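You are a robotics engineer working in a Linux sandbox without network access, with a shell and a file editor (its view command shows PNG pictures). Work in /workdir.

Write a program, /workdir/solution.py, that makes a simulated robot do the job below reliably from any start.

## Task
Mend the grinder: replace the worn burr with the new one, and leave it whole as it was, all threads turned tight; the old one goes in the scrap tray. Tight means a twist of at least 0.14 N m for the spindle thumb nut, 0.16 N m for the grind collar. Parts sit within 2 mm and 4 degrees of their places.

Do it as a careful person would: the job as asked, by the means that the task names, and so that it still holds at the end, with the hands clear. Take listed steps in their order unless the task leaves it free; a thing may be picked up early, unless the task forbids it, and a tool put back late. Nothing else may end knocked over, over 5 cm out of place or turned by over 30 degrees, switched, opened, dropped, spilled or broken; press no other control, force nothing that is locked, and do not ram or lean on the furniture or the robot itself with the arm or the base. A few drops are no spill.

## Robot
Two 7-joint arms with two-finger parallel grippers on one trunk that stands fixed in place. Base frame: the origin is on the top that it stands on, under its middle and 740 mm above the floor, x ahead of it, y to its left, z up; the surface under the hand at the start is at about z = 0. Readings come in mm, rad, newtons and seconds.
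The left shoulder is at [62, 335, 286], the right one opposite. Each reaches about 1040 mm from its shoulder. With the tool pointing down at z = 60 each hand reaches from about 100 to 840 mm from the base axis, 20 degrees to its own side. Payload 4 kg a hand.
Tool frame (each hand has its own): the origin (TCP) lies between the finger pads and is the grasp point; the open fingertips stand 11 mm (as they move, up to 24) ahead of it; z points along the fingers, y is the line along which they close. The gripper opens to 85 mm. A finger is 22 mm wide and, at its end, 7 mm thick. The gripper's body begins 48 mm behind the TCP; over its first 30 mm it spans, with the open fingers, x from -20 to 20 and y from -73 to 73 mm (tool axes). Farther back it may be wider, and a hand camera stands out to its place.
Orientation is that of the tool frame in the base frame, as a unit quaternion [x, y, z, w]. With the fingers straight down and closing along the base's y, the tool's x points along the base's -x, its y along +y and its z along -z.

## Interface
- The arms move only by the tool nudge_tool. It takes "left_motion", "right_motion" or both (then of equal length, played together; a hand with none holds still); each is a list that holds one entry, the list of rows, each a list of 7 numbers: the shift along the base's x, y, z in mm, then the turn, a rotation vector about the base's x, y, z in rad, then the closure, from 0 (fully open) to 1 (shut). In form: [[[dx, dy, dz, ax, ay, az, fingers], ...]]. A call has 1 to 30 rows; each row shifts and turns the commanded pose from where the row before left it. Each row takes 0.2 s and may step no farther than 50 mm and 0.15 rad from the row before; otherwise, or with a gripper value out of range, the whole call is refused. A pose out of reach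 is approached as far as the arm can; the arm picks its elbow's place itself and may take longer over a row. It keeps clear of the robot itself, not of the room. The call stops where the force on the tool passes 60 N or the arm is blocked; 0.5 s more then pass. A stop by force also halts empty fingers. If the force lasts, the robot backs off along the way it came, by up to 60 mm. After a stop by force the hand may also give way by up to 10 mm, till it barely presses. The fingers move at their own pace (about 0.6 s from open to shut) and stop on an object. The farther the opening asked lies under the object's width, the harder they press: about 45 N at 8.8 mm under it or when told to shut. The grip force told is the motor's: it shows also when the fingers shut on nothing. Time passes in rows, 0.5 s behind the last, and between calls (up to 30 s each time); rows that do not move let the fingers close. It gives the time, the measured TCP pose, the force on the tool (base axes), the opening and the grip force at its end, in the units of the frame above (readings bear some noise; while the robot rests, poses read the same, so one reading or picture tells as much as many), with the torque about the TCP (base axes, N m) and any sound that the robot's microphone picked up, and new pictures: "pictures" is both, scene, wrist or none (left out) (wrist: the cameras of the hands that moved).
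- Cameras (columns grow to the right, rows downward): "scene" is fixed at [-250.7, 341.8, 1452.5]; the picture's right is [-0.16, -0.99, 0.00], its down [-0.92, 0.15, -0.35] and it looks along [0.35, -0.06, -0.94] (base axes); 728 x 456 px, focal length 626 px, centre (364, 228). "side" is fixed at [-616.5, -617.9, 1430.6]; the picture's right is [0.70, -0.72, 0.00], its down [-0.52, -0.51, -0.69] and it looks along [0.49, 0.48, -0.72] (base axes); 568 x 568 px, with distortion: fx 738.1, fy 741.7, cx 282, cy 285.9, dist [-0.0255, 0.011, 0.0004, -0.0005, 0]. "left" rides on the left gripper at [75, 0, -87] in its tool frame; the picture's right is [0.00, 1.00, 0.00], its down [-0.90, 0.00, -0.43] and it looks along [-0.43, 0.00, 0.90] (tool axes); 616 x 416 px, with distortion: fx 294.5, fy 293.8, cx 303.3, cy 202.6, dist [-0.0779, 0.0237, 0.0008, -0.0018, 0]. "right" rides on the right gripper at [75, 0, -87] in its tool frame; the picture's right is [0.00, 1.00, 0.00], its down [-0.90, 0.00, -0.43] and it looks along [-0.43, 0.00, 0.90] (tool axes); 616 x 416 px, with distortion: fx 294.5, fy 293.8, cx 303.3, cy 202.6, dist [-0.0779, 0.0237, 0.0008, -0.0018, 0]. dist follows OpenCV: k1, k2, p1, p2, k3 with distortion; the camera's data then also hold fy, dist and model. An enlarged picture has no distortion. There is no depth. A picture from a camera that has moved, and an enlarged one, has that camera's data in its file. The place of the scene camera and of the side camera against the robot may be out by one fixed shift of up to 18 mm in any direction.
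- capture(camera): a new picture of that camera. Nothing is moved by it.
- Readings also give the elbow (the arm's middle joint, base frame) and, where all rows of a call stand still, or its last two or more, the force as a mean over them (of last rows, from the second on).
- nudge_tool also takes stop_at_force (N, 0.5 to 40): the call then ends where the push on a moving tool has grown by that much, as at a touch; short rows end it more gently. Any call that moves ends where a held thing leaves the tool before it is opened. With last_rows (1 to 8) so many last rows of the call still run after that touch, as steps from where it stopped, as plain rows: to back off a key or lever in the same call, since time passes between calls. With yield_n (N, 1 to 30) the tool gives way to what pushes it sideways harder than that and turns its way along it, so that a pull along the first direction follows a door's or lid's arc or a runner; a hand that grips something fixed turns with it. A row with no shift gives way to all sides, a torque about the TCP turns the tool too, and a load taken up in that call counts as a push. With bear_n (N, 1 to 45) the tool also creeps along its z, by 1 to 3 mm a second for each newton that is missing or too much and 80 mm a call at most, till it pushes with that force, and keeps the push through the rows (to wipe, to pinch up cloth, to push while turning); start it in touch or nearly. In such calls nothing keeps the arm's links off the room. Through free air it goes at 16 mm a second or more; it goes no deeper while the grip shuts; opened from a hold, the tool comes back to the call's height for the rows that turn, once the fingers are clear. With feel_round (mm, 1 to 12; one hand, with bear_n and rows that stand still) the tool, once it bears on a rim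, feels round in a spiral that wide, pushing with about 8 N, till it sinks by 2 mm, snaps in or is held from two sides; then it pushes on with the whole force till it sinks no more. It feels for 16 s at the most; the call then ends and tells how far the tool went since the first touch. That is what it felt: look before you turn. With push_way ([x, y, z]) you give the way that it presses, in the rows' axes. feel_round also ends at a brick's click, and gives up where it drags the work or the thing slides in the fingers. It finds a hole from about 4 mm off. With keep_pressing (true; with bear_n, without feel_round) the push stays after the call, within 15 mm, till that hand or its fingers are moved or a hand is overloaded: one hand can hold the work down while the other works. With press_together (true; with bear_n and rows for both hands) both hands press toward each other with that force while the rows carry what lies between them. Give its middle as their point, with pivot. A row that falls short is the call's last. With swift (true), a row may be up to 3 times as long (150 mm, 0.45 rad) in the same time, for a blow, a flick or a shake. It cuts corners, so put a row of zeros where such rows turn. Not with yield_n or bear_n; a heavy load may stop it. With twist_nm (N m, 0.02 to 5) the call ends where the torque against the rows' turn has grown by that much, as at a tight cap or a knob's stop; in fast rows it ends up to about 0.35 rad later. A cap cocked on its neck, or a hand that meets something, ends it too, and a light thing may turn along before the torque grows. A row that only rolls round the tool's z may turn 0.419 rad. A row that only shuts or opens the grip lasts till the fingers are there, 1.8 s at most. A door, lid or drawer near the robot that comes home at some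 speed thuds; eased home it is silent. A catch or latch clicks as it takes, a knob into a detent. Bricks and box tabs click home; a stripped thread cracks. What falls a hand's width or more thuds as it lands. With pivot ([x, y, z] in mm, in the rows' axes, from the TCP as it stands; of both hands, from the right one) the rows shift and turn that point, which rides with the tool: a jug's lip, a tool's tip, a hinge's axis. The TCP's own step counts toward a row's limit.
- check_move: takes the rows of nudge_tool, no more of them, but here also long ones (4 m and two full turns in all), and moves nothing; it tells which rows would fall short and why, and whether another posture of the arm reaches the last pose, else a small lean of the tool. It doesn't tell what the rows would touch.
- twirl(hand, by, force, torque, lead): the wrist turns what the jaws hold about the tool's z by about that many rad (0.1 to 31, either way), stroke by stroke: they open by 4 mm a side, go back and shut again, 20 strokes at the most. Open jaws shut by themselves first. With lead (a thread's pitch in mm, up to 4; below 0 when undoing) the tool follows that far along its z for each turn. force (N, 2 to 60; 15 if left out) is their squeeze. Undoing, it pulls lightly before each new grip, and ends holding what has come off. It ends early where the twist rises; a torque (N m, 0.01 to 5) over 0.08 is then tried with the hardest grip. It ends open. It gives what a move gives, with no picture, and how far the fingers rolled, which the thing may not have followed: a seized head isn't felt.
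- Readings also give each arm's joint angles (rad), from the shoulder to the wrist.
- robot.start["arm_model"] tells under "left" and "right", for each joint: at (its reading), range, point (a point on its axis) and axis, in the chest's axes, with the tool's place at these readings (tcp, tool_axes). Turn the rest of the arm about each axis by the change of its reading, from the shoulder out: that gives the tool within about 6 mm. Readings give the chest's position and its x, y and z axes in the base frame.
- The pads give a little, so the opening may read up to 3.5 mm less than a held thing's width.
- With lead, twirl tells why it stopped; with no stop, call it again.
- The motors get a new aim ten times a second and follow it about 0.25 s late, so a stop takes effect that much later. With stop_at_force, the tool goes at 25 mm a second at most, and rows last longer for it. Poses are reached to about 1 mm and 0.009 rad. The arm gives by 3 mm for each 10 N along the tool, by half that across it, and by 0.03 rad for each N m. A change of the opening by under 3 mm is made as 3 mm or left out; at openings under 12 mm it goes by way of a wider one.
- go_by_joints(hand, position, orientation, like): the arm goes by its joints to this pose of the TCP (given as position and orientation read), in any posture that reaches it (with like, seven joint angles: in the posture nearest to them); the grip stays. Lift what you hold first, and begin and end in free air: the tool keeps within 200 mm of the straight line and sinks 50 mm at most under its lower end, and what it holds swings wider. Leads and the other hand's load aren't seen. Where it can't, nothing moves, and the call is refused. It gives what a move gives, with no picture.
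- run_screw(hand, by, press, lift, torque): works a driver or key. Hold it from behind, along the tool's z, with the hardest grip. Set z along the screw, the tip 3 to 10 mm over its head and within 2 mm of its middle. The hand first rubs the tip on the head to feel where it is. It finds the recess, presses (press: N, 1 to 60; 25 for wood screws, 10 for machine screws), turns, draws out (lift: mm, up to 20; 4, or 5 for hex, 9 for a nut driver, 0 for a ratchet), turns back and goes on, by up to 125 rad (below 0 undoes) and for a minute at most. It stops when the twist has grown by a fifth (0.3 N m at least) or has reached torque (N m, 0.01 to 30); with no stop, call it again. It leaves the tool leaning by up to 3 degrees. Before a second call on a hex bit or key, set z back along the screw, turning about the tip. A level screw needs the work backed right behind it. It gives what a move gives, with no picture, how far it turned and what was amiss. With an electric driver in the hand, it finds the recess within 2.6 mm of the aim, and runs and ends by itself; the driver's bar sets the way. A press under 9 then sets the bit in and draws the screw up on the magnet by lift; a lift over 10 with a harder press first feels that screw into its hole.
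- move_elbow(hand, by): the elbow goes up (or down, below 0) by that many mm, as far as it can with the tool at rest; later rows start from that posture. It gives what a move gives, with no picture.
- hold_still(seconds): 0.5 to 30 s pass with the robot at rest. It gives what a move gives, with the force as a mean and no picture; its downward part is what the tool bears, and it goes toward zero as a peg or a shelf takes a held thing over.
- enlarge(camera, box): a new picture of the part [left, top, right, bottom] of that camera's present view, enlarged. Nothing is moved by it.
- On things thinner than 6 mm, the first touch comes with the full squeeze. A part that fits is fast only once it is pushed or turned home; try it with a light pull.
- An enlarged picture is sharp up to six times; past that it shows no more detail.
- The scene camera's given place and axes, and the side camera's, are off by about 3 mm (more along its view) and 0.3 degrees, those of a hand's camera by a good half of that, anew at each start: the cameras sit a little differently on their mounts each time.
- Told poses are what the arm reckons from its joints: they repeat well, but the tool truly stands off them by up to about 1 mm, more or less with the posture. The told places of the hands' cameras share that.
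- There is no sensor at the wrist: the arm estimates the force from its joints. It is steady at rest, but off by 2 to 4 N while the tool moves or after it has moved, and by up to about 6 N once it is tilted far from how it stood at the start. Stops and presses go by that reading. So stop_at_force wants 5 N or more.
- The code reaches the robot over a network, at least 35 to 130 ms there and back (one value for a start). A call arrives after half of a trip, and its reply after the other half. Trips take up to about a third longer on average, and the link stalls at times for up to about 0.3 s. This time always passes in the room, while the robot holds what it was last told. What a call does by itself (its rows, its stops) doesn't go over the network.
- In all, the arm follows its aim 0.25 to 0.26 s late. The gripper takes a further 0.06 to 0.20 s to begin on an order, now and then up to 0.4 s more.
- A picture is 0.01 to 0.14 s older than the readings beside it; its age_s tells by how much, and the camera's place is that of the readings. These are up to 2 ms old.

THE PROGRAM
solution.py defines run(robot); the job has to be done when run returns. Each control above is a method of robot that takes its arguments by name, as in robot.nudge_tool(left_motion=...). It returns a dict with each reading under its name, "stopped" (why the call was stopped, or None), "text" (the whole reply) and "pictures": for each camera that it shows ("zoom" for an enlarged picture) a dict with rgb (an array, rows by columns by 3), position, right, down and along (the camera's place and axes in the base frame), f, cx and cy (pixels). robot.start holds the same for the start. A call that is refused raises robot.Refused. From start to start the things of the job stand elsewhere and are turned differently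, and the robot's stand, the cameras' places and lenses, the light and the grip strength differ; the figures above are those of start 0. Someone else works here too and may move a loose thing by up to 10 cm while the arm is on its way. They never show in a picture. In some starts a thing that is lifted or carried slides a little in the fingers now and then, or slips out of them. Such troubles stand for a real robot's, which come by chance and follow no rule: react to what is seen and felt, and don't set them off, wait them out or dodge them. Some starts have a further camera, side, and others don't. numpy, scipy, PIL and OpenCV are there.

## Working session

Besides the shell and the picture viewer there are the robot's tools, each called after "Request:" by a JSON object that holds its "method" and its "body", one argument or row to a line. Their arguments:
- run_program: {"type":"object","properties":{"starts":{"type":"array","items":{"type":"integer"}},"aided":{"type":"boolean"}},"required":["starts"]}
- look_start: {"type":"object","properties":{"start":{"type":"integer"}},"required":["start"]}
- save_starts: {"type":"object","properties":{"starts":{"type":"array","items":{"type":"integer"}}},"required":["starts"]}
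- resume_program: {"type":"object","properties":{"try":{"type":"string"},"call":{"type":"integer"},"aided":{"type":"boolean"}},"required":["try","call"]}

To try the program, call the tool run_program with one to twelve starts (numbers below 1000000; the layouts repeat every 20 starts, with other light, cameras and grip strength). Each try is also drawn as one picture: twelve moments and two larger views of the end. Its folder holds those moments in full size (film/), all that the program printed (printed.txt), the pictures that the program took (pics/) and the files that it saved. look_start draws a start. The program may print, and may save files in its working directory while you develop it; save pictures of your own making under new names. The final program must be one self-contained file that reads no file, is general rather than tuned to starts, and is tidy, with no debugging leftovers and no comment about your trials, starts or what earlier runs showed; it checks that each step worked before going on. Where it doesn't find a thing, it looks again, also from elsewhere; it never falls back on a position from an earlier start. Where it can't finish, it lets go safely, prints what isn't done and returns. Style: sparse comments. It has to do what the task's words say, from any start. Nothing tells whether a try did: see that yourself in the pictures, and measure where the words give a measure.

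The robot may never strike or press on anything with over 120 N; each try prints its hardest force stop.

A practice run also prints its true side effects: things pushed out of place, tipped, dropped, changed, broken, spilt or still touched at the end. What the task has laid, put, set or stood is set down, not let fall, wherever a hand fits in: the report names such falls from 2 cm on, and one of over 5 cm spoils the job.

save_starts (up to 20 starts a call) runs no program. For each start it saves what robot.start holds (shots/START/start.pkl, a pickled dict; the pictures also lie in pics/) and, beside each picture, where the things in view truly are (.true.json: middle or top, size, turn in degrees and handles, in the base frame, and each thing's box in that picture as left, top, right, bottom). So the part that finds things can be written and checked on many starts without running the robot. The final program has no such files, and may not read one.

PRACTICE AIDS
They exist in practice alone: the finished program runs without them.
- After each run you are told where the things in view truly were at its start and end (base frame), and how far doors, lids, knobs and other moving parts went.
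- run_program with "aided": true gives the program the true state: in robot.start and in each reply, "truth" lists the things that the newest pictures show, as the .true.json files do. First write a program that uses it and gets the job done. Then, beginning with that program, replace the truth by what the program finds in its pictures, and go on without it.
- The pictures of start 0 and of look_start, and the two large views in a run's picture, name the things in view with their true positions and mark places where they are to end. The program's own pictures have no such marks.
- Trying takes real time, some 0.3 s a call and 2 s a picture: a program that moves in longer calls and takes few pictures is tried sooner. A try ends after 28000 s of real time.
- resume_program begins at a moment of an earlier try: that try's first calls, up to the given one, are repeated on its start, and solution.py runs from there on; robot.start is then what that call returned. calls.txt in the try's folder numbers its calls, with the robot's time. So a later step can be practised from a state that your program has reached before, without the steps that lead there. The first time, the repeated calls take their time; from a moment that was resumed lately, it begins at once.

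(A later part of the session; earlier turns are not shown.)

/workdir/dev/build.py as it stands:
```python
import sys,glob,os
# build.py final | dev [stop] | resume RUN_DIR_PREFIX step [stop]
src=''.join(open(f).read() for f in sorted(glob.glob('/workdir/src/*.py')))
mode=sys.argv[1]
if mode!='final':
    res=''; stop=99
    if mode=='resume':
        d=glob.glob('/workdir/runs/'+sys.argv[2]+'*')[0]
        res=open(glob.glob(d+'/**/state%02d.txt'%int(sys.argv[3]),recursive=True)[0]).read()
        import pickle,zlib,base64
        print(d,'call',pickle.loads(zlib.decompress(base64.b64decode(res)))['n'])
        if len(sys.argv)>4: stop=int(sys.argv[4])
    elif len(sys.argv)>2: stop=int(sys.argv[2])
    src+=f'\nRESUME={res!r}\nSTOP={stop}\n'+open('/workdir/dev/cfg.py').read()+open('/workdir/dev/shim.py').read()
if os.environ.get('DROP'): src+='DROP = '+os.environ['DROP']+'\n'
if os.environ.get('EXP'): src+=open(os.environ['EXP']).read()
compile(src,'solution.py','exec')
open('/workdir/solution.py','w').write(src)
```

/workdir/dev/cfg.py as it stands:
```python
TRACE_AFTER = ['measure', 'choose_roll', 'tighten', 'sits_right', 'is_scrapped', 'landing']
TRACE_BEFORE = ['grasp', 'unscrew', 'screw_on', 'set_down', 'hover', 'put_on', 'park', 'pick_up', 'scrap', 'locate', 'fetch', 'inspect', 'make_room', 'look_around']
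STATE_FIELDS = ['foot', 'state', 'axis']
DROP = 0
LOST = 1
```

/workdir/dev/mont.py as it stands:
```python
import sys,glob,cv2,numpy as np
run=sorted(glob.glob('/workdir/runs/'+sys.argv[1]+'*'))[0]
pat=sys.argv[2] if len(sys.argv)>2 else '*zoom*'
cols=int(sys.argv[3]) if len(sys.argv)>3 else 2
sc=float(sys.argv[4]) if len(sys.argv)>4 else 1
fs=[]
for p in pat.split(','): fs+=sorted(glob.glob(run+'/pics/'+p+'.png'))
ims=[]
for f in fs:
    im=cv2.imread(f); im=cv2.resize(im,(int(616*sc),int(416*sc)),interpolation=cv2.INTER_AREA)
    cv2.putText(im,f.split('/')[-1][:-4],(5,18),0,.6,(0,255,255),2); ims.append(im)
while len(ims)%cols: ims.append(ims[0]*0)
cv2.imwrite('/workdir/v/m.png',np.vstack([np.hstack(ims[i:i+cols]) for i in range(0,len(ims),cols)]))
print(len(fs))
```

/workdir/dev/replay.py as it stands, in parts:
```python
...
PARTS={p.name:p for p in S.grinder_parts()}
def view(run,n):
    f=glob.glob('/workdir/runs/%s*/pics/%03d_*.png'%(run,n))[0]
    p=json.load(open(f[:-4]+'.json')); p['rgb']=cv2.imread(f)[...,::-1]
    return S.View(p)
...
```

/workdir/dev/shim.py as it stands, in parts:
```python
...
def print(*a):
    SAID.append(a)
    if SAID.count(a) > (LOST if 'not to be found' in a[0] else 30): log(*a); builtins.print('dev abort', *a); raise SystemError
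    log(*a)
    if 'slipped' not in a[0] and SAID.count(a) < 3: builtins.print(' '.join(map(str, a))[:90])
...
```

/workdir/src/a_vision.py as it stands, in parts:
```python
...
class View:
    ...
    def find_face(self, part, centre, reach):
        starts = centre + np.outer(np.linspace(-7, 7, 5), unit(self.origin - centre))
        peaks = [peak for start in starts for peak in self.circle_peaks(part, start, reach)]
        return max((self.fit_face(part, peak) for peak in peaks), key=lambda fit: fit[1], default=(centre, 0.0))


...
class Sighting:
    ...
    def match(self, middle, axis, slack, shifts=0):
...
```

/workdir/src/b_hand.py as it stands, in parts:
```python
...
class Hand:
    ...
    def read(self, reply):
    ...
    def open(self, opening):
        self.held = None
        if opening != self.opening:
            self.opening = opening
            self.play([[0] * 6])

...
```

View /workdir/v/m.png

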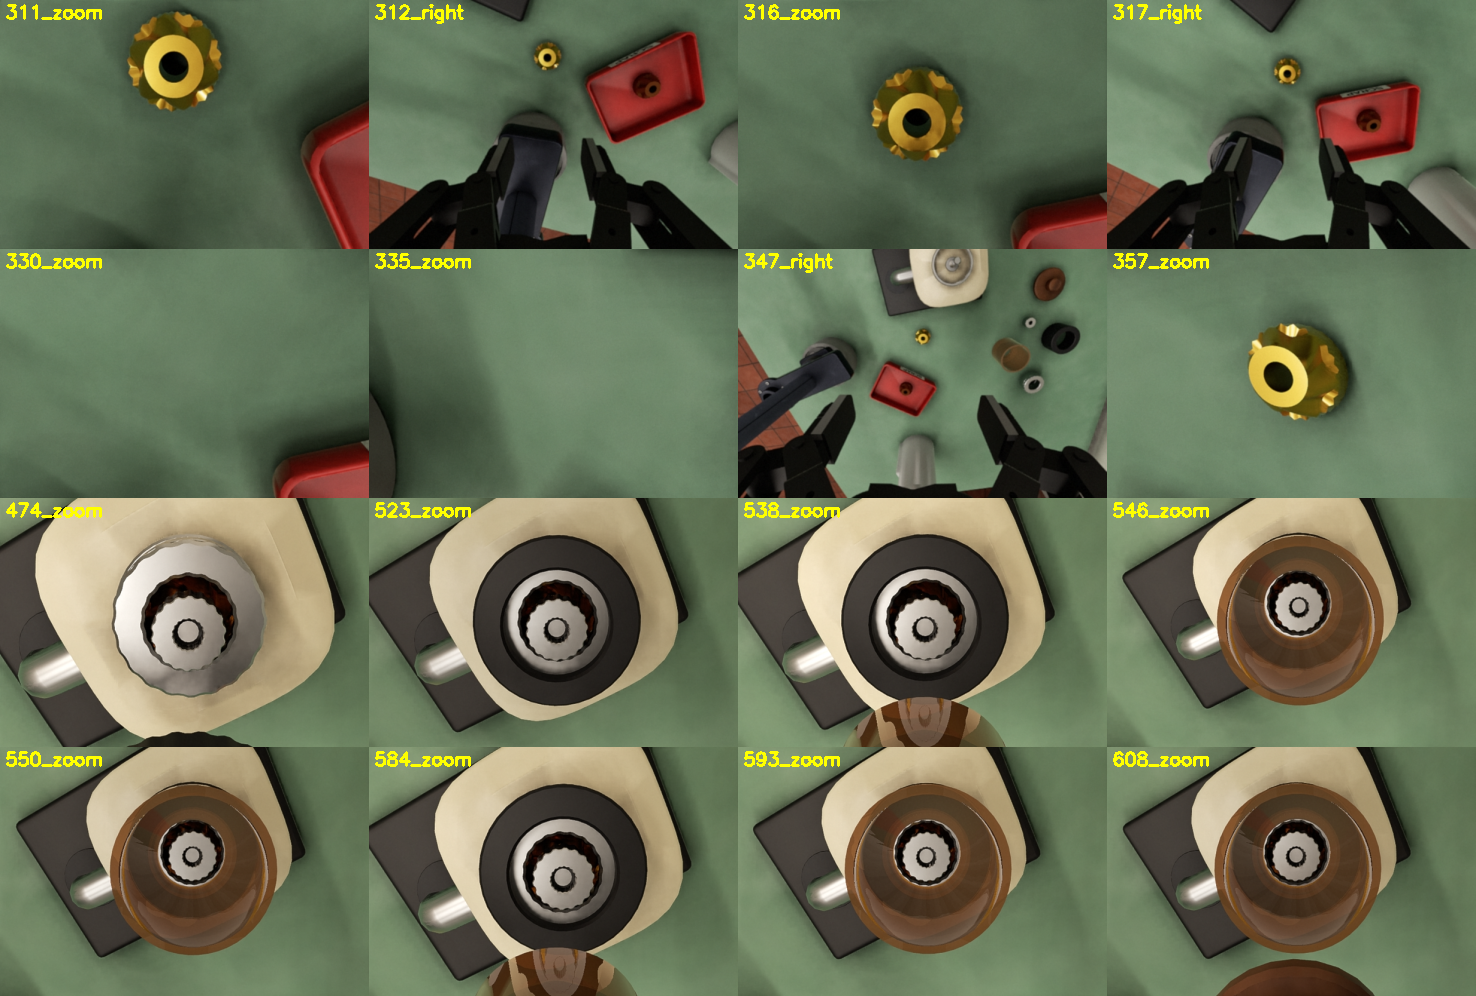

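```bash
cd /workdir && sed -n '527,548p;582,595p' runs/031_start107/calls.txt | tr '\n' ';'; cat > /tmp/t3.py <<'E'
import sys; sys.path.insert(0,'/workdir/dev')
from replay import *
run='031_start107'
for n,name in ((523,'collar'),(538,'collar'),(546,'hopper'),(550,'hopper'),(584,'collar'),(593,'hopper')):
    p=PARTS[name]; v=view(run,n); print(n,v.find_face(p,np.array([275,61,p.seat+p.face]),12))
E
python3 /tmp/t3.py; python3 dev/mont.py 031_start107 '529*,530*,538*,584*' 2 1
```

```text
527 811.2 s nudge_tool;528 811.5 s check_move;529 813.9 s nudge_tool;530 816.1 s nudge_tool;531 817.0 s nudge_tool;532 817.1 s enlarge;533 818.8 s nudge_tool;534 819.7 s nudge_tool;535 822.1 s nudge_tool;536 823.1 s nudge_tool;537 824.4 s nudge_tool;538 824.8 s check_move;539 826.0 s nudge_tool;540 826.1 s enlarge;541 827.7 s nudge_tool;542 828.2 s check_move;543 828.5 s check_move;544 830.4 s nudge_tool;545 832.2 s nudge_tool;546 832.3 s enlarge;547 832.7 s capture;548 834.0 s nudge_tool;523 (array([276.02,  60.16, 155.27]), np.float64(0.9860804840213021))
538 (array([276.23,  59.85, 155.34]), np.float64(0.958004206436158))
546 (array([277.85,  58.35, 205.25]), np.float64(0.9776290908541978))
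550 (array([277.56,  58.78, 205.43]), np.float64(0.9806099186616117))
584 (array([277.84,  58.79, 155.49]), np.float64(0.9509844796004588))
593 (array([278.34,  58.93, 205.87]), np.float64(0.9741835642907072))
4
```

View /workdir/v/m.png

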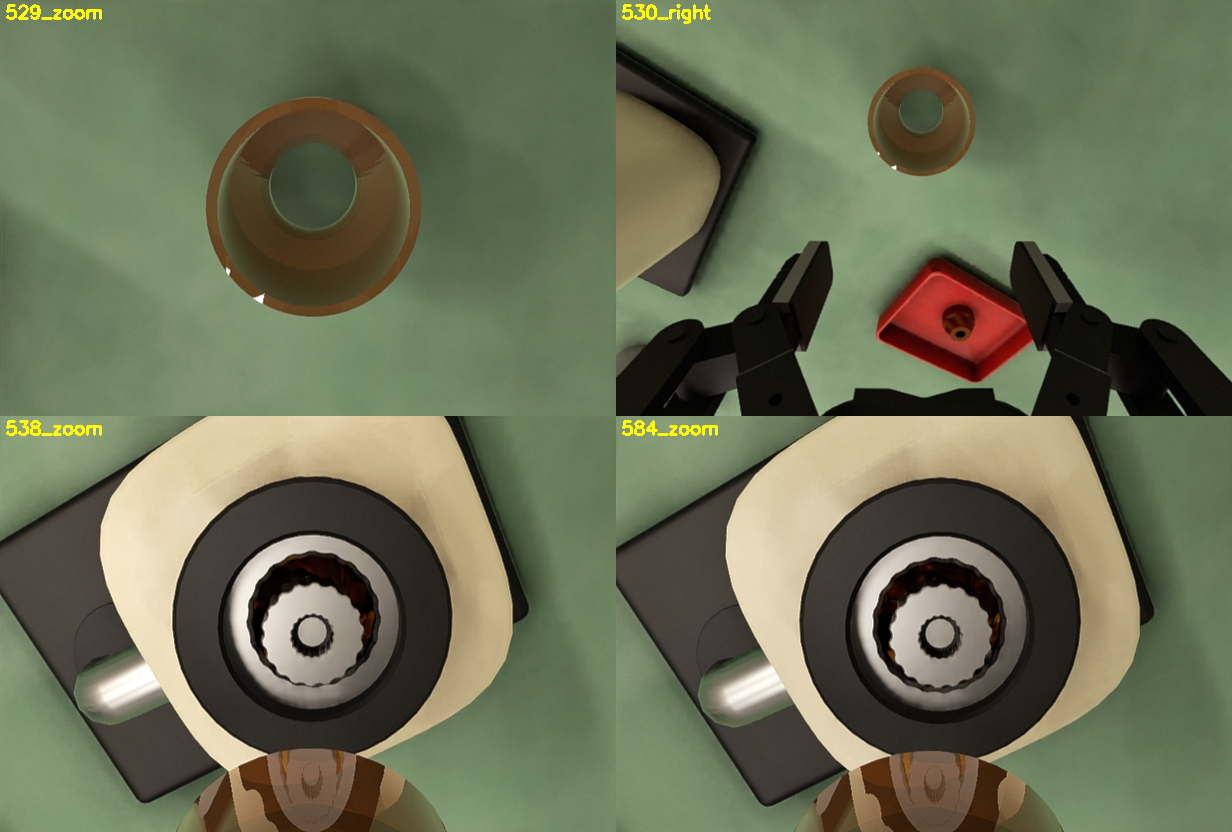

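```bash
cd /workdir && cat > dev/calls.py <<'E'
import sys,glob
d=glob.glob('/workdir/runs/'+sys.argv[1]+'*')[0]
pics=iter(sorted(int(f.split('/')[-1].split('_')[0]) for f in glob.glob(d+'/pics/*.png') if '/000_' not in f))
t=0;cur=0;out=[]
for l in open(d+'/calls.txt'):
    n,s,_,k=l.split()[:4]
    if k in('capture','enlarge'): cur=next(pics); k='\nPIC%d'%cur
    if int(sys.argv[2])<=cur<=int(sys.argv[3]): out.append('%s:%s %.1f'%(k[:7],n,float(s)-t))
    t=float(s)
print(*out,sep='; ')
E
python3 dev/calls.py 031_start107 529 593; python3 - <<'E'
import re,glob
for d in sorted(glob.glob('/workdir/runs/02[6-9]*')+glob.glob('/workdir/runs/030*')):
    L=open(d+'/log.txt').read().split('\n')
    for i,l in enumerate(L):
        m=re.match(r'  > put_on \((.*)\)',l)
        if m: on=m[1]
        if 'feel_round' in l:
            prev=[x for x in L[i-6:i] if 'stop_at' in x][-1]
            print(d[14:],on,re.search(r'-> (\[.*?\])',prev)[1],re.search(r'F (\[.*?\])',prev)[1],re.search(r'-> (\[.*?\])',l)[1],l.split(' el ')[1][:170])
E
```

```text
PIC529:478 0.2; 
PIC530:479 0.4; nudge_t:480 1.3; nudge_t:481 1.1; nudge_t:482 2.2; nudge_t:483 1.2; check_m:484 0.4; nudge_t:485 2.0; nudge_t:486 2.2; 
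PIC538:487 0.1; nudge_t:488 1.7; nudge_t:489 0.8; nudge_t:490 2.4; nudge_t:491 1.2; nudge_t:492 1.3; check_m:493 0.3; nudge_t:494 1.2; 
PIC546:495 0.1; nudge_t:496 1.5; nudge_t:497 1.0; 
PIC550:498 0.2; nudge_t:499 1.7; nudge_t:500 1.2; nudge_t:501 2.2; nudge_t:502 1.2; nudge_t:503 1.2; nudge_t:504 1.1; check_m:505 0.5; check_m:506 0.3; check_m:507 0.3; nudge_t:508 1.0; nudge_t:509 2.3; nudge_t:510 1.4; 
PIC563:511 0.1; check_m:512 0.3; nudge_t:513 1.2; nudge_t:514 1.4; nudge_t:515 2.5; nudge_t:516 1.2; nudge_t:517 1.3; nudge_t:518 0.8; check_m:519 0.4; check_m:520 0.4; nudge_t:521 1.2; 
PIC574:522 0.1; 
PIC575:523 0.4; nudge_t:524 1.4; nudge_t:525 1.0; nudge_t:526 2.3; nudge_t:527 1.0; check_m:528 0.3; nudge_t:529 2.4; nudge_t:530 2.2; nudge_t:531 0.9; 
PIC584:532 0.1; nudge_t:533 1.7; nudge_t:534 0.9; nudge_t:535 2.4; nudge_t:536 1.0; nudge_t:537 1.3; check_m:538 0.4; nudge_t:539 1.2; 
PIC593:540 0.1; nudge_t:541 1.6; check_m:542 0.5; check_m:543 0.3; nudge_t:544 1.9; nudge_t:545 1.8
026_start50 collar ring [251.6, 204.6, 163.0] [2.2, 0.6, 1.1] [251.6, 204.5, 162.9] 41 ['the right tool went since the first touch: [0.0, -0.1, 0.0]', 'stopped in row 2 (right hand): it sank and bears again, or is held from two sides; the commanded pose 
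026_start50 collar ring [251.8, 205.0, 156.2] [-1.9, 0.0, 0.9] [251.6, 204.8, 152.9] 40 ['the right tool went since the first touch: [-0.3, -0.2, -3.1]', 'stopped in row 2 (right hand): it sank and bears again, or is held from two sides; the commanded pos
026_start51 hopper collar [550.4, -102.7, 212.2] [0.8, 0.6, 1.6] [548.5, -103.1, 211.7] -19 ['the right tool went since the first touch: [-1.6, -0.5, -0.5]']
027_start42 new burr neck [327.8, 123.7, 182.3] [1.7, -1.6, -0.8] [327.2, 122.6, 152.5] -23 ['the right tool went since the first touch: [-0.5, -1.1, -18.6]', 'stopped in row 2 (right hand): it sank and bears again, or is held from two sides; the commanded p
027_start49 ring nut [348.1, 180.3, 157.8] [0.6, 1.4, -3.3] [347.5, 179.6, 157.6] 72 ['the right tool went since the first touch: [-0.5, -1.2, -0.1]']
027_start49 hopper collar [347.5, 179.8, 205.1] [1.1, 0.3, 0.5] [346.4, 180.4, 205.0] 55 ['the right tool went since the first touch: [-1.0, 0.4, 0.2]']
028_start42 new burr neck [328.2, 124.0, 182.5] [1.7, -2.9, -1.3] [327.0, 122.5, 152.0] -49 ['the right tool went since the first touch: [-0.8, -1.2, -0.2]', 'stopped in row 2 (right hand): it sank and bears again, or is held from two sides; the commanded po
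028_start52 nut new burr [143.9, 84.2, 184.7] [-1.0, 0.5, 1.4] [143.9, 83.9, 183.9] 45 ['the right tool went since the first touch: [0.0, -0.3, -0.7]']
028_start58 hopper collar [386.4, 118.9, 210.4] [0.8, -1.1, 0.3] [386.0, 119.7, 210.5] 30 ['the right tool went since the first touch: [-0.8, 0.7, 0.2]']
029_start44 new burr neck [343.5, 28.4, 156.3] [-0.3, -0.3, 0.3] [342.9, 27.8, 155.9] 148 ['the left tool went since the first touch: [-0.6, -0.7, -0.2]', 'stopped in row 2 (left hand): it sank and bears again, or is held from two sides; the commanded pose
030_start54 new burr neck [294.8, 133.8, 166.1] [-2.0, 2.1, -1.9] [295.0, 134.3, 152.8] -4 ['the right tool went since the first touch: [-0.1, 0.8, -0.1]', 'stopped in row 2 (right hand): it sank and bears again, or is held from two sides; the commanded pose
```

```bash
cd /workdir && DROP=0.3 python3 dev/build.py dev
```

```text
(no output)
```

Request:
{"method": "run_program", "body": {
  "starts": [60,65,66,70,73,74,75,76,77,79],
  "aided": true
}}

```text
start 60: the program ran to its end; ended at 1134 s after 818 calls; force stops 0; side effects: none; picture: runs/032_start60/film.png
truly, at the start (base frame, mm): new burr middle [86.0, -58.0, 11.0], turned 42.0 degrees; amber bean hopper middle [212.0, 174.0, 179.0], turned -78.0 degrees; timber hopper lid middle [212.0, 174.0, 215.0], turned -78.0 degrees; grind collar middle [212.0, 174.0, 139.0], turned -78.0 degrees; decaf scrap top [268.0, 15.0, 4.0], turned 2.0 degrees; grinder leaflet middle [352.0, 534.0, 133.0], turned -91.0 degrees; scrap tray middle [268.0, 15.0, 13.0], turned 2.0 degrees; decaf grinder body middle [190.0, 170.0, 79.0], turned -78.0 degrees
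truly, at the end (base frame, mm): new burr middle [212.0, 175.0, 137.0], turned -172.0 degrees; amber bean hopper middle [211.0, 174.0, 179.0], turned -89.0 degrees; timber hopper lid middle [212.0, 175.0, 215.0], turned -89.0 degrees; grind collar middle [212.0, 174.0, 139.0], turned 0.0 degrees; worn burr middle [273.0, 12.0, 15.0], turned -93.0 degrees; decaf scrap top [267.0, 14.0, 4.0], turned 2.0 degrees; scrap tray middle [267.0, 14.0, 13.0], turned 2.0 degrees; decaf grinder body middle [190.0, 170.0, 79.0], turned -78.0 degrees
The grinder is mended.

start 65: the program ran to its end; ended at 849 s after 613 calls; force stops 0; side effects: none; picture: runs/032_start65/film.png
truly, at the start (base frame, mm): new burr middle [233.0, -6.0, 11.0], turned 176.0 degrees; amber bean hopper middle [341.0, 191.0, 179.0], turned -79.0 degrees; timber hopper lid middle [341.0, 191.0, 215.0], turned -79.0 degrees; grind collar middle [341.0, 191.0, 139.0], turned -79.0 degrees; decaf scrap top [407.0, -91.0, 4.0], turned -79.0 degrees; decaf grinder body middle [319.0, 187.0, 79.0], turned -79.0 degrees; scrap tray middle [407.0, -91.0, 13.0], turned -79.0 degrees
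truly, at the end (base frame, mm): new burr middle [341.0, 191.0, 137.0], turned 158.0 degrees; amber bean hopper middle [342.0, 191.0, 179.0], turned 14.0 degrees; timber hopper lid middle [341.0, 190.0, 215.0], turned -79.0 degrees; grind collar middle [341.0, 191.0, 139.0], turned -144.0 degrees; worn burr middle [403.0, -95.0, 15.0], turned -105.0 degrees; decaf scrap top [407.0, -91.0, 4.0], turned -78.0 degrees; scrap tray middle [407.0, -91.0, 13.0], turned -78.0 degrees; decaf grinder body middle [319.0, 187.0, 79.0], turned -79.0 degrees
The grinder is mended.

start 66: the program ran to its end; ended at 658 s after 512 calls; force stops 0; side effects: decaf hopper on the floor; picture: runs/032_start66/film.png
truly, at the start (base frame, mm): new burr middle [163.0, 18.0, 11.0], turned 30.0 degrees; amber bean hopper middle [372.0, 185.0, 179.0], turned -90.0 degrees; timber hopper lid middle [372.0, 185.0, 215.0], turned -90.0 degrees; grind collar middle [372.0, 185.0, 139.0], turned -90.0 degrees; decaf scrap top [393.0, 30.0, 4.0], turned -31.0 degrees; grinder leaflet middle [599.0, 534.0, 133.0], turned -82.0 degrees; scrap tray middle [393.0, 30.0, 13.0], turned -31.0 degrees; decaf grinder body middle [349.0, 185.0, 79.0], turned -90.0 degrees
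truly, at the end (base frame, mm): new burr middle [163.0, 18.0, 11.0], turned 30.0 degrees; outer burr ring middle [372.0, 185.0, 137.0], turned -90.0 degrees; amber bean hopper middle [-1334.0, -2505.0, -712.0], turned 112.0 degrees; timber hopper lid middle [552.0, -7.0, 14.0], turned -115.0 degrees; spindle thumb nut middle [372.0, 185.0, 155.0], turned -90.0 degrees; grind collar middle [372.0, 185.0, 139.0], turned -90.0 degrees; worn burr middle [372.0, 185.0, 137.0], turned -90.0 degrees; decaf scrap top [393.0, 30.0, 4.0], turned -31.0 degrees; decaf grinder body middle [349.0, 185.0, 79.0], turned -90.0 degrees; grinder leaflet middle [599.0, 534.0, 133.0], turned -82.0 degrees; scrap tray middle [393.0, 30.0, 13.0], turned -31.0 degrees
Setback: the hopper is not to be found
dev abort Setback: the hopper is not to be found

start 70: the program ran to its end; ended at 1255 s after 898 calls; force stops 0; side effects: none; picture: runs/032_start70/film.png
truly, at the start (base frame, mm): new burr middle [146.0, 46.0, 11.0], turned -58.0 degrees; amber bean hopper middle [252.0, 204.0, 179.0], turned -76.0 degrees; timber hopper lid middle [252.0, 204.0, 215.0], turned -76.0 degrees; grind collar middle [252.0, 204.0, 139.0], turned -76.0 degrees; decaf scrap top [330.0, -75.0, 4.0], turned -76.0 degrees; grinder leaflet middle [409.0, 612.0, 133.0], turned -84.0 degrees; scrap tray middle [330.0, -75.0, 13.0], turned -76.0 degrees; decaf grinder body middle [230.0, 199.0, 79.0], turned -76.0 degrees
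truly, at the end (base frame, mm): new burr middle [252.0, 204.0, 137.0], turned -65.0 degrees; amber bean hopper middle [253.0, 204.0, 179.0], turned -75.0 degrees; timber hopper lid middle [252.0, 205.0, 215.0], turned -76.0 degrees; grind collar middle [252.0, 204.0, 139.0], turned -159.0 degrees; worn burr middle [332.0, -72.0, 15.0], turned -103.0 degrees; decaf scrap top [330.0, -75.0, 4.0], turned -76.0 degrees; scrap tray middle [330.0, -75.0, 13.0], turned -76.0 degrees; decaf grinder body middle [230.0, 199.0, 79.0], turned -76.0 degrees
The grinder is mended.

start 73: the program ran to its end; ended at 1665 s after 1469 calls; force stops 1, the hardest at 62 N; side effects: decaf burr worn was dropped, not set down; picture: runs/032_start73/film.png
truly, at the start (base frame, mm): new burr middle [144.0, 69.0, 11.0], turned 100.0 degrees; amber bean hopper middle [318.0, 146.0, 179.0], turned -102.0 degrees; timber hopper lid middle [318.0, 146.0, 215.0], turned -102.0 degrees; grind collar middle [318.0, 146.0, 139.0], turned -102.0 degrees; decaf scrap top [269.0, -140.0, 4.0], turned -102.0 degrees; scrap tray middle [269.0, -140.0, 13.0], turned -102.0 degrees; decaf grinder body middle [296.0, 150.0, 79.0], turned -102.0 degrees
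truly, at the end (base frame, mm): new burr middle [144.0, 69.0, 11.0], turned 100.0 degrees; outer burr ring middle [145.0, 14.0, 14.0], turned -99.0 degrees; amber bean hopper middle [413.0, -43.0, 28.0], turned -152.0 degrees; timber hopper lid middle [504.0, 56.0, 14.0], turned -137.0 degrees; spindle thumb nut middle [424.0, -176.0, 10.0], turned -164.0 degrees; grind collar middle [528.0, -56.0, 18.0], turned 57.0 degrees; worn burr middle [304.0, -74.0, 14.0], turned -126.0 degrees; decaf scrap top [267.0, -146.0, 4.0], turned -104.0 degrees; scrap tray middle [267.0, -146.0, 13.0], turned -104.0 degrees; decaf grinder body middle [296.0, 150.0, 79.0], turned -102.0 degrees
Setback: the worn burr can't be stood up
Setback: the worn burr can't be stood up
Setback: the worn burr can't be taken where it is
Setback: the worn burr is not to be found
Setback: the worn burr can't be taken where it is
Not done: scrap the worn burr, fit the new burr, fit the nut, fit the ring, fit the collar

start 74: the program ran to its end; ended at 1429 s after 1075 calls; force stops 0; side effects: none; picture: runs/032_start74/film.png
truly, at the start (base frame, mm): new burr middle [226.0, -18.0, 11.0], turned -80.0 degrees; amber bean hopper middle [294.0, 134.0, 179.0], turned -90.0 degrees; timber hopper lid middle [294.0, 134.0, 215.0], turned -90.0 degrees; grind collar middle [294.0, 134.0, 139.0], turned -90.0 degrees; decaf scrap top [303.0, -156.0, 4.0], turned -90.0 degrees; scrap tray middle [303.0, -156.0, 13.0], turned -90.0 degrees; decaf grinder body middle [272.0, 134.0, 79.0], turned -90.0 degrees
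truly, at the end (base frame, mm): new burr middle [294.0, 134.0, 137.0], turned -62.0 degrees; amber bean hopper middle [295.0, 134.0, 179.0], turned 11.0 degrees; timber hopper lid middle [294.0, 134.0, 215.0], turned -84.0 degrees; grind collar middle [294.0, 134.0, 139.0], turned 139.0 degrees; worn burr middle [307.0, -156.0, 15.0], turned -118.0 degrees; decaf scrap top [303.0, -156.0, 4.0], turned -90.0 degrees; scrap tray middle [303.0, -156.0, 13.0], turned -90.0 degrees; decaf grinder body middle [272.0, 134.0, 79.0], turned -90.0 degrees
Setback: the hopper does not go on
The grinder is mended.

start 75: the program ran to its end; ended at 1280 s after 999 calls; force stops 0; side effects: none; picture: runs/032_start75/film.png
truly, at the start (base frame, mm): new burr middle [278.0, 22.0, 11.0], turned 9.0 degrees; amber bean hopper middle [383.0, 131.0, 179.0], turned -103.0 degrees; timber hopper lid middle [383.0, 131.0, 215.0], turned -103.0 degrees; grind collar middle [383.0, 131.0, 139.0], turned -103.0 degrees; decaf scrap top [328.0, -154.0, 4.0], turned -103.0 degrees; decaf grinder body middle [361.0, 136.0, 79.0], turned -103.0 degrees; scrap tray middle [328.0, -154.0, 13.0], turned -103.0 degrees
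truly, at the end (base frame, mm): new burr middle [384.0, 131.0, 137.0], turned -30.0 degrees; amber bean hopper middle [384.0, 131.0, 179.0], turned -104.0 degrees; timber hopper lid middle [384.0, 131.0, 215.0], turned 173.0 degrees; grind collar middle [383.0, 131.0, 139.0], turned 175.0 degrees; worn burr middle [334.0, -155.0, 15.0], turned 171.0 degrees; decaf scrap top [328.0, -154.0, 4.0], turned -103.0 degrees; scrap tray middle [328.0, -154.0, 13.0], turned -103.0 degrees; decaf grinder body middle [361.0, 136.0, 79.0], turned -103.0 degrees
The grinder is mended.

start 76: the program ran to its end; ended at 1216 s after 925 calls; force stops 0; side effects: none; picture: runs/032_start76/film.png
truly, at the start (base frame, mm): new burr middle [215.0, -80.0, 11.0], turned 120.0 degrees; amber bean hopper middle [273.0, 81.0, 179.0], turned -85.0 degrees; timber hopper lid middle [273.0, 81.0, 215.0], turned -85.0 degrees; grind collar middle [273.0, 81.0, 139.0], turned -85.0 degrees; decaf scrap top [311.0, -206.0, 4.0], turned -85.0 degrees; scrap tray middle [311.0, -206.0, 13.0], turned -85.0 degrees; decaf grinder body middle [251.0, 79.0, 79.0], turned -85.0 degrees
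truly, at the end (base frame, mm): new burr middle [273.0, 81.0, 137.0], turned 124.0 degrees; amber bean hopper middle [273.0, 81.0, 179.0], turned -83.0 degrees; timber hopper lid middle [273.0, 82.0, 215.0], turned -63.0 degrees; grind collar middle [273.0, 81.0, 139.0], turned 33.0 degrees; worn burr middle [308.0, -204.0, 15.0], turned -120.0 degrees; decaf scrap top [311.0, -206.0, 4.0], turned -85.0 degrees; scrap tray middle [311.0, -206.0, 13.0], turned -85.0 degrees; decaf grinder body middle [251.0, 79.0, 79.0], turned -85.0 degrees
Setback: the fingers missed the nut
Setback: the hopper does not go on
The grinder is mended.

start 77: the program ran to its end; ended at 697 s after 587 calls; force stops 0; side effects: decaf collar on the floor; picture: runs/032_start77/film.png
truly, at the start (base frame, mm): new burr middle [263.0, -59.0, 11.0], turned 96.0 degrees; amber bean hopper middle [411.0, 117.0, 179.0], turned -104.0 degrees; timber hopper lid middle [411.0, 117.0, 215.0], turned -104.0 degrees; grind collar middle [411.0, 117.0, 139.0], turned -104.0 degrees; decaf scrap top [383.0, -44.0, 4.0], turned 75.0 degrees; scrap tray middle [383.0, -44.0, 13.0], turned 75.0 degrees; decaf grinder body middle [389.0, 122.0, 79.0], turned -104.0 degrees
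truly, at the end (base frame, mm): new burr middle [263.0, -60.0, 11.0], turned 96.0 degrees; outer burr ring middle [411.0, 117.0, 137.0], turned -104.0 degrees; amber bean hopper middle [216.0, 32.0, 28.0], turned 66.0 degrees; timber hopper lid middle [540.0, -51.0, 14.0], turned -126.0 degrees; spindle thumb nut middle [411.0, 117.0, 155.0], turned -104.0 degrees; grind collar middle [-535.0, 2278.0, -710.0], turned 110.0 degrees; worn burr middle [411.0, 117.0, 137.0], turned -104.0 degrees; decaf scrap top [382.0, -44.0, 4.0], turned 75.0 degrees; decaf grinder body middle [389.0, 122.0, 79.0], turned -104.0 degrees
Setback: the collar is not to be found
dev abort Setback: the collar is not to be found

start 79: the program ran to its end; ended at 1026 s after 781 calls; force stops 0; side effects: none; picture: runs/032_start79/film.png
truly, at the start (base frame, mm): new burr middle [287.0, 2.0, 11.0], turned 112.0 degrees; amber bean hopper middle [251.0, 130.0, 179.0], turned -90.0 degrees; timber hopper lid middle [251.0, 130.0, 215.0], turned -90.0 degrees; grind collar middle [251.0, 130.0, 139.0], turned -90.0 degrees; decaf scrap top [260.0, -160.0, 4.0], turned -90.0 degrees; decaf grinder body middle [228.0, 130.0, 79.0], turned -90.0 degrees; grinder leaflet middle [504.0, 381.0, 133.0], turned -92.0 degrees
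truly, at the end (base frame, mm): new burr middle [251.0, 130.0, 137.0], turned 124.0 degrees; amber bean hopper middle [251.0, 130.0, 179.0], turned -95.0 degrees; timber hopper lid middle [251.0, 130.0, 215.0], turned -58.0 degrees; grind collar middle [251.0, 130.0, 139.0], turned -167.0 degrees; worn burr middle [259.0, -158.0, 15.0], turned -70.0 degrees; decaf scrap top [260.0, -160.0, 4.0], turned -90.0 degrees; scrap tray middle [260.0, -160.0, 13.0], turned -90.0 degrees; decaf grinder body middle [228.0, 130.0, 79.0], turned -90.0 degrees
The grinder is mended.
```

```bash
cd /workdir; grep -c "^DROP" runs/032_*/log.txt | sed 's/.*start//;s/.log.txt//' | tr '\n' ' '; grep -c "slipped" runs/032_*/log.txt | sed 's/.*start//;s/.log.txt//' | tr '\n' ' '; echo; for s in 66 77; do echo == $s; awk '/STEP 2/{f=1} f' runs/032_start$s/log.txt | grep -n -E "DROP|slipped|TRUTH (hopper|collar)|> (park|set_down|fetch|locate)|landing|POSE" | cut -c1-170 | awk '!(/POSE/&&n++>4)' | tail -28; done
```

```text
60:5 65:2 66:1 70:4 73:4 74:5 75:6 76:3 77:2 79:5 60:5 65:2 66:1 70:5 73:8 74:6 75:6 76:5 77:2 79:6 
== 66
18:        TRUTH hopper [372.0, 185.0, 188.0] 0 -90.0
20:        TRUTH hopper [372.0, 185.0, 200.0] 0 -90.0
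21:  > park (hopper)
25:  < landing ([296. -72.   0.]) = [  0.85 350.39  49.14  -0.     0.    -0.  ]
27:        TRUTH hopper [372.0, 185.0, 199.0] 0 -90.0
29:        TRUTH hopper [372.0, 185.0, 213.0] 0 -90.0
30:DROP hopper
32:        TRUTH hopper [178.0, -72.0, 35.0] 102 19.0
34:        TRUTH hopper [-130.0, -316.0, -39.0] 68 19.0
35:Setback: the hopper slipped out of the fingers
37:        TRUTH hopper [-45.0, -964.0, -695.0] 95 107.0
39:        TRUTH hopper [-399.0, -1552.0, -711.0] 90 -133.0
40:  > locate (hopper)
42:        TRUTH hopper [-764.0, -1949.0, -711.0] 90 -133.0
45:        TRUTH hopper [-875.0, -2069.0, -711.0] 90 -133.0
47:        TRUTH hopper [-1330.0, -2484.0, -711.0] 90 96.0
49:        TRUTH hopper [-1339.0, -2490.0, -711.0] 90 108.0
51:        TRUTH hopper [-1334.0, -2506.0, -711.0] 90 112.0
53:        TRUTH hopper [-1334.0, -2505.0, -712.0] 90 112.0
58:  POSE 74 hopper at [372. 184. 185.] -> [372.6 182.2 134.4] tilt 172 head -83 sup 0.19 truth ([-1334.0, -2505.0, -712.0], 90, 112.0) err 3293.9
95:  POSE 100 hopper at [580. 292.  28.] -> [574.1 300.2  47.5] tilt 86 head 105 sup -0.05 truth ([-1334.0, -2505.0, -712.0], 90, 112.0) err 3476.6
118:  POSE 118 hopper at [496. 332.  28.] -> [496.5 347.    2. ] tilt 66 head 8 sup 0.01 truth ([-1334.0, -2505.0, -712.0], 90, 112.0) err 3463.2
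136:  POSE 131 hopper at [348. 160. 150.] -> [370.2 180.8 131.5] tilt 168 head -118 sup 0.14 truth ([-1334.0, -2505.0, -712.0], 90, 112.0) err 3290.8
148:  POSE 140 hopper at [396. 160. 150.] -> [370.9 182.6 134.1] tilt 173 head -111 sup 0.18 truth ([-1334.0, -2505.0, -712.0], 90, 112.0) err 3293.3
355:  > locate (hopper)
== 77
221:        TRUTH collar [586.0, -5.0, 34.0] 127 151.0
224:        TRUTH collar [550.0, -195.0, 30.0] 90 66.0
225:Setback: the collar slipped out of the fingers
227:        TRUTH collar [467.0, -383.0, 30.0] 90 -114.0
229:        TRUTH collar [407.0, -519.0, 30.0] 90 66.0
230:  > locate (collar)
232:        TRUTH collar [369.0, -608.0, 26.0] 86 -115.0
235:        TRUTH collar [352.0, -679.0, -269.0] 98 72.0
237:        TRUTH collar [273.0, 67.0, -710.0] 90 110.0
239:        TRUTH collar [269.0, 80.0, -710.0] 90 -70.0
241:        TRUTH collar [238.0, 165.0, -710.0] 90 110.0
243:        TRUTH collar [92.0, 565.0, -710.0] 90 110.0
245:        TRUTH collar [81.0, 595.0, -710.0] 90 110.0
247:        TRUTH collar [54.0, 667.0, -710.0] 90 -70.0
249:        TRUTH collar [-74.0, 1018.0, -710.0] 90 -70.0
251:        TRUTH collar [-77.0, 1028.0, -710.0] 90 -70.0
252:  POSE 199 collar at [412. 116. 152.] -> [410.7 109.3 126.9] tilt 9 head 19 sup 0.05 truth ([-77.0, 1028.0, -710.0], 90, -70.0) err 1335.0
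256:        TRUTH collar [-424.0, 1976.0, -710.0] 90 110.0
258:        TRUTH collar [-496.0, 2173.0, -710.0] 90 110.0
260:        TRUTH collar [-498.0, 2177.0, -710.0] 90 110.0
264:        TRUTH collar [-506.0, 2198.0, -710.0] 90 -70.0
266:        TRUTH collar [-530.0, 2265.0, -710.0] 90 -70.0
268:        TRUTH collar [-531.0, 2267.0, -710.0] 90 110.0
272:        TRUTH collar [-533.0, 2273.0, -710.0] 90 110.0
274:        TRUTH collar [-535.0, 2278.0, -710.0] 90 110.0
296:  POSE 222 collar at [764.  32.  24.] -> [786.7  29.5  26.3] tilt 120 head 165 sup 0.04 truth ([-535.0, 2278.0, -710.0], 90, 110.0) err 2710.1
313:  POSE 234 collar at [436.  92. 146.] -> [409.5 109.6 126.1] tilt 2 head 76 sup 0.05 truth ([-535.0, 2278.0, -710.0], 90, 110.0) err 2508.6
525:  > locate (collar)
```

```bash
cd /workdir && awk '/STEP 6/{f=1} f' runs/032_start73/log.txt | grep -n -E "DROP|Setback|> (park|scrap|set_down|fetch|locate|make_room)|POSE|GRIP|is_scrapped|passes|60 N" | cut -c1-190 | head -60
```

```text
19:  > scrap (worn burr)
25:DROP worn burr
31:Setback: the worn burr slipped out of the fingers
34:  > locate (worn burr)
46:  POSE 524 worn burr at [319. 146. 148.] -> [318.7 140.3 123.1] tilt 38 head 61 sup 0.15 truth ([304.0, -74.0, 14.0], 116, -126.0) err 240.9
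73:  POSE 542 worn burr at [304. -60.  14.] -> [304.3 -73.5  13.6] tilt 116 head -45 sup 0.42 truth ([304.0, -74.0, 14.0], 116, -126.0) err 0.7
75:  > fetch (worn burr <bound method _trace.<locals>.g of <<run_path>.Job object at 0x7fab9e1f17f0>>)
76:  > make_room (worn burr)
93:  > park (nut)
104:  > set_down (nut [  0.54 385.27  26.82  -0.     0.    -0.  ] 0)
114:  > locate (worn burr)
127:  POSE 576 worn burr at [301. -70.  14.] -> [304.  -74.   13.3] tilt 116 head -45 sup 0.42 truth ([304.0, -74.0, 14.0], 116, -126.0) err 0.7
129:  > fetch (worn burr <bound method _trace.<locals>.g of <<run_path>.Job object at 0x7fab9e1f17f0>>)
130:  > make_room (worn burr)
147:  > park (nut)
158:  > set_down (nut [  0.54 385.06  27.23  -0.     0.    -0.  ] 0)
168:  > locate (worn burr)
181:  POSE 610 worn burr at [301. -71.  14.] -> [304.3 -73.7  13.6] tilt 115 head -45 sup 0.45 truth ([304.0, -74.0, 14.0], 116, -126.0) err 0.6
183:  > fetch (worn burr <bound method _trace.<locals>.g of <<run_path>.Job object at 0x7fab9e1f17f0>>)
184:  > make_room (worn burr)
202:  > park (nut)
213:  > set_down (nut [  0.54 385.74  26.72   0.     0.    -0.  ] 0)
223:  > locate (worn burr)
236:  POSE 644 worn burr at [301. -71.  14.] -> [304.2 -73.7  14.1] tilt 115 head -45 sup 0.41 truth ([304.0, -74.0, 14.0], 116, -126.0) err 0.4
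238:  > fetch (worn burr <bound method _trace.<locals>.g of <<run_path>.Job object at 0x7fab9e1f17f0>>)
239:  > make_room (worn burr)
257:  > park (nut)
266:Setback: the nut slipped out of the fingers
270:  > locate (worn burr)
282:  POSE 671 worn burr at [301. -70.  14.] -> [304.3 -73.4  14.1] tilt 116 head -46 sup 0.45 truth ([304.0, -74.0, 14.0], 116, -126.0) err 0.7
284:  > fetch (worn burr <bound method _trace.<locals>.g of <<run_path>.Job object at 0x7fab9e1f17f0>>)
285:  > make_room (worn burr)
308:  > park (hopper)
319:  > set_down (hopper [  0.69 454.85  49.05  -0.     0.    -0.  ] 0)
331:  > locate (worn burr)
343:  POSE 707 worn burr at [301. -70.  14.] -> [303.6 -74.1  12.1] tilt 116 head -46 sup 0.36 truth ([304.0, -74.0, 14.0], 116, -126.0) err 2.0
345:  > fetch (worn burr <bound method _trace.<locals>.g of <<run_path>.Job object at 0x7fab9e1f17f0>>)
346:  > make_room (worn burr)
363:  > park (hopper)
374:  > set_down (hopper [  0.69 454.95  49.18  -0.     0.    -0.  ] 0)
384:  > locate (worn burr)
396:  POSE 739 worn burr at [301. -71.  14.] -> [304.3 -73.9  13.5] tilt 116 head -45 sup 0.42 truth ([304.0, -74.0, 14.0], 116, -126.0) err 0.6
398:  > fetch (worn burr <bound method _trace.<locals>.g of <<run_path>.Job object at 0x7fab9e1f17f0>>)
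399:  > make_room (worn burr)
416:  > park (hopper)
427:  > set_down (hopper [  0.69 454.79  49.38  -0.     0.    -0.  ] 0)
437:  > locate (worn burr)
449:  POSE 771 worn burr at [301. -71.  14.] -> [304.1 -73.9  13.1] tilt 115 head -45 sup 0.43 truth ([304.0, -74.0, 14.0], 116, -126.0) err 0.9
451:  > fetch (worn burr <bound method _trace.<locals>.g of <<run_path>.Job object at 0x7fab9e1f17f0>>)
452:  > make_room (worn burr)
469:  > park (hopper)
480:  > set_down (hopper [  0.7  454.74  49.05  -0.     0.    -0.  ] 0)
491:  > locate (worn burr)
503:  POSE 803 worn burr at [301. -71.  14.] -> [304.3 -73.5  13.7] tilt 116 head -45 sup 0.45 truth ([304.0, -74.0, 14.0], 116, -126.0) err 0.7
505:  > fetch (worn burr <bound method _trace.<locals>.g of <<run_path>.Job object at 0x7fab9e1f17f0>>)
506:  > make_room (worn burr)
523:  > park (hopper)
534:  > set_down (hopper [  0.69 455.4   49.15   0.     0.    -0.  ] 0)
545:Setback: the worn burr can't be stood up
548:  > locate (worn burr)
```

```bash
cd /workdir && python3 - <<'E'
import re,glob
for d in sorted(glob.glob('/workdir/runs/02[5-9]*')+glob.glob('/workdir/runs/03[02]*')):
    L=open(d+'/log.txt').read().split('\n'); drop=False
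    for i,l in enumerate(L):
        if l.startswith('DROP'): drop=True
        if 'slipped out' in l:
            if not drop:
                p=[x for x in L[i-8:i] if ' -> ' in x and '#' in x][-1]
                print(d[14:].replace('_start',':'),l.split()[2],re.search(r'd(\[.*?\])',p)[1],re.search(r' o(\d+)',p)[0],re.search(r'-> (\[.*?\]) w \S+ g \S+',p)[0])
            drop=False
E
grep -n "60 N\|force limit\|passe" runs/032_start73/log.txt | cut -c1-330; awk '/STEP 6/{f=1} f' runs/032_start73/log.txt | grep -n -E "Setback|GRIP| l n" | cut -c1-150 | awk '!(/ l n/&&n++>3)'
```

```text
026:50 ring [ -29.8 -172.7   -0. ]  o33 -> [221.7, 32.2, 209.3] w 33.1 g 0.1
026:51 nut [0.  0.  7.1]  o6 -> [550.2, -102.3, 194.7] w 4.8 g 0.0
026:57 nut [ 165.6 -246.9  -10.5]  o6 -> [574.6, -130.4, 198.3] w 5.3 g 0.1
026:57 nut [ 0.   0.  72.4]  o6 -> [562.8, 12.2, 100.2] w 8.7 g 2.6
026:57 ring [  0.    0.  177.3]  o33 -> [383.9, -196.2, 161.3] w 32.4 g 0.1
027:49 ring [48.4  4.8 48.4]  o33 -> [587.9, -88.0, 165.6] w 33.3 g 0.0
028:44 new [215.5  65.   22.9]  o18 -> [181.4, -26.6, 186.6] w 18.0 g 0.0
028:51 ring [  0.1   0.1 -49.1]  o33 -> [380.6, 130.1, 167.2] w 33.3 g 0.1
028:51 nut [ 24.1  12.4 -60. ]  o6 -> [372.0, -172.3, 105.9] w 6.7 g 0.1
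028:51 nut [  0.    0.  150.1]  o6 -> [372.5, -172.6, 112.2] w 5.6 g 0.1
028:51 ring [ -0.   -0.  184.9]  o33 -> [395.5, 152.0, 216.8] w 32.3 g 0.0
028:58 ring [  0.    0.  201.4]  o33 -> [483.8, -220.1, 207.9] w 33.1 g 0.1
028:58 hopper [  0.    0.  179.1]  o44 -> [380.0, -192.3, 203.9] w 43.9 g 0.1
029:44 collar [ 0.  -0.  30.1]  o45 -> [343.4, 27.5, 192.6] w 45.3 g 0.0
029:44 new [284.  188.   22.9]  o18 -> [130.4, -97.0, 183.5] w 18.3 g 0.1
029:51 nut [-32.2 310.6  -3.5]  o6 -> [559.7, 22.6, 209.4] w 6.7 g 0.1
029:51 nut [ -28.  -273.2   43.1]  o6 -> [551.1, 86.1, 195.2] w 6.1 g 0.1
032:70 nut [  0.    0.  177.6]  o6 -> [462.4, 211.1, 164.2] w 6.1 g 0.1
032:73 nut [ 0.   0.  79.5]  o6 -> [395.7, -142.6, 107.0] w 6.8 g 0.0
032:73 nut [ 0.  -0.  80.1]  o6 -> [392.7, -135.9, 107.8] w 5.7 g 0.1
032:73 hopper [ 0.  0. 80.]  o44 -> [412.6, -43.3, 130.0] w 43.9 g 0.0
032:73 ring [ 0.   0.  80.6]  o33 -> [200.6, 4.3, 112.0] w 32.8 g 0.1
032:74 nut [ 39.6 127.9  43.1]  o6 -> [262.8, 52.8, 206.4] w 5.2 g 0.0
032:76 collar [-0.   0.  96.3]  o45 -> [407.8, 43.0, 123.2] w 45.2 g 0.0
032:76 collar [ -0.   -0.1 -83.2]  o45 -> [534.3, -57.2, 42.3] w 45.2 g 0.0
032:79 lid [  0.    0.  228.6]  o8 -> [433.5, 24.7, 164.2] w 7.2 g 0.1
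542:    #355 t493.1 r n3 d[ 15.  -25.3  -3.4] a-0.12 o85  -> [625.7, -140.0, 323.6] w 85.3 g 0.0 F [-0.7, 0.5, 4.1] Mz -0.06 q7 0.426 el 53 ['stopped in row 3 (right hand): the force on the tool passed its limit at 62 N (the readings are from after the stop); the commanded pose is now the me']
31:Setback: the worn burr slipped out of the fingers
266:Setback: the nut slipped out of the fingers
545:Setback: the worn burr can't be stood up
694:Setback: the hopper slipped out of the fingers
1060:Setback: the worn burr can't be stood up
1068:    #1136 t1278.8 l n23 d[  -7.1 -681.5 -268. ] a-0.64 o85  -> [201.6, -62.4, 232.2] w 85.3 g 0.1 F [-0.9, 1.2, -0.2] Mz -0.11 q7 -0.063 el -28 
1069:    #1137 t1280.2 l n4 d[   0.1   -0.  -114.6] a0.00 o85  -> [202.7, -61.7, 116.8] w 85.3 g 0.2 F [-1.0, -1.4, 0.2] Mz -0.01 q7 -0.009 el -31 
1072:    #1140 t1282.0 l n4 d[106.7 -20.9   0.1] a0.00 o85  -> [309.3, -82.4, 116.9] w 85.3 g 0.0 F [-0.9, -2.0, 1.0] Mz -0.11 q7 0.187 el -35 
1075:    #1143 t1283.9 l n4 d[ 33.8 103.3   0.1] a0.00 o85  -> [342.7, 20.4, 117.5] w 85.3 g 0.0 F [-0.3, -2.4, 1.3] Mz -0.19 q7 0.398 el -35 
1180:Setback: the ring slipped out of the fingers
1199:Setback: the worn burr can't be taken where it is
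1525:Setback: the worn burr is not to be found
1542:Setback: the worn burr can't be taken where it is
```

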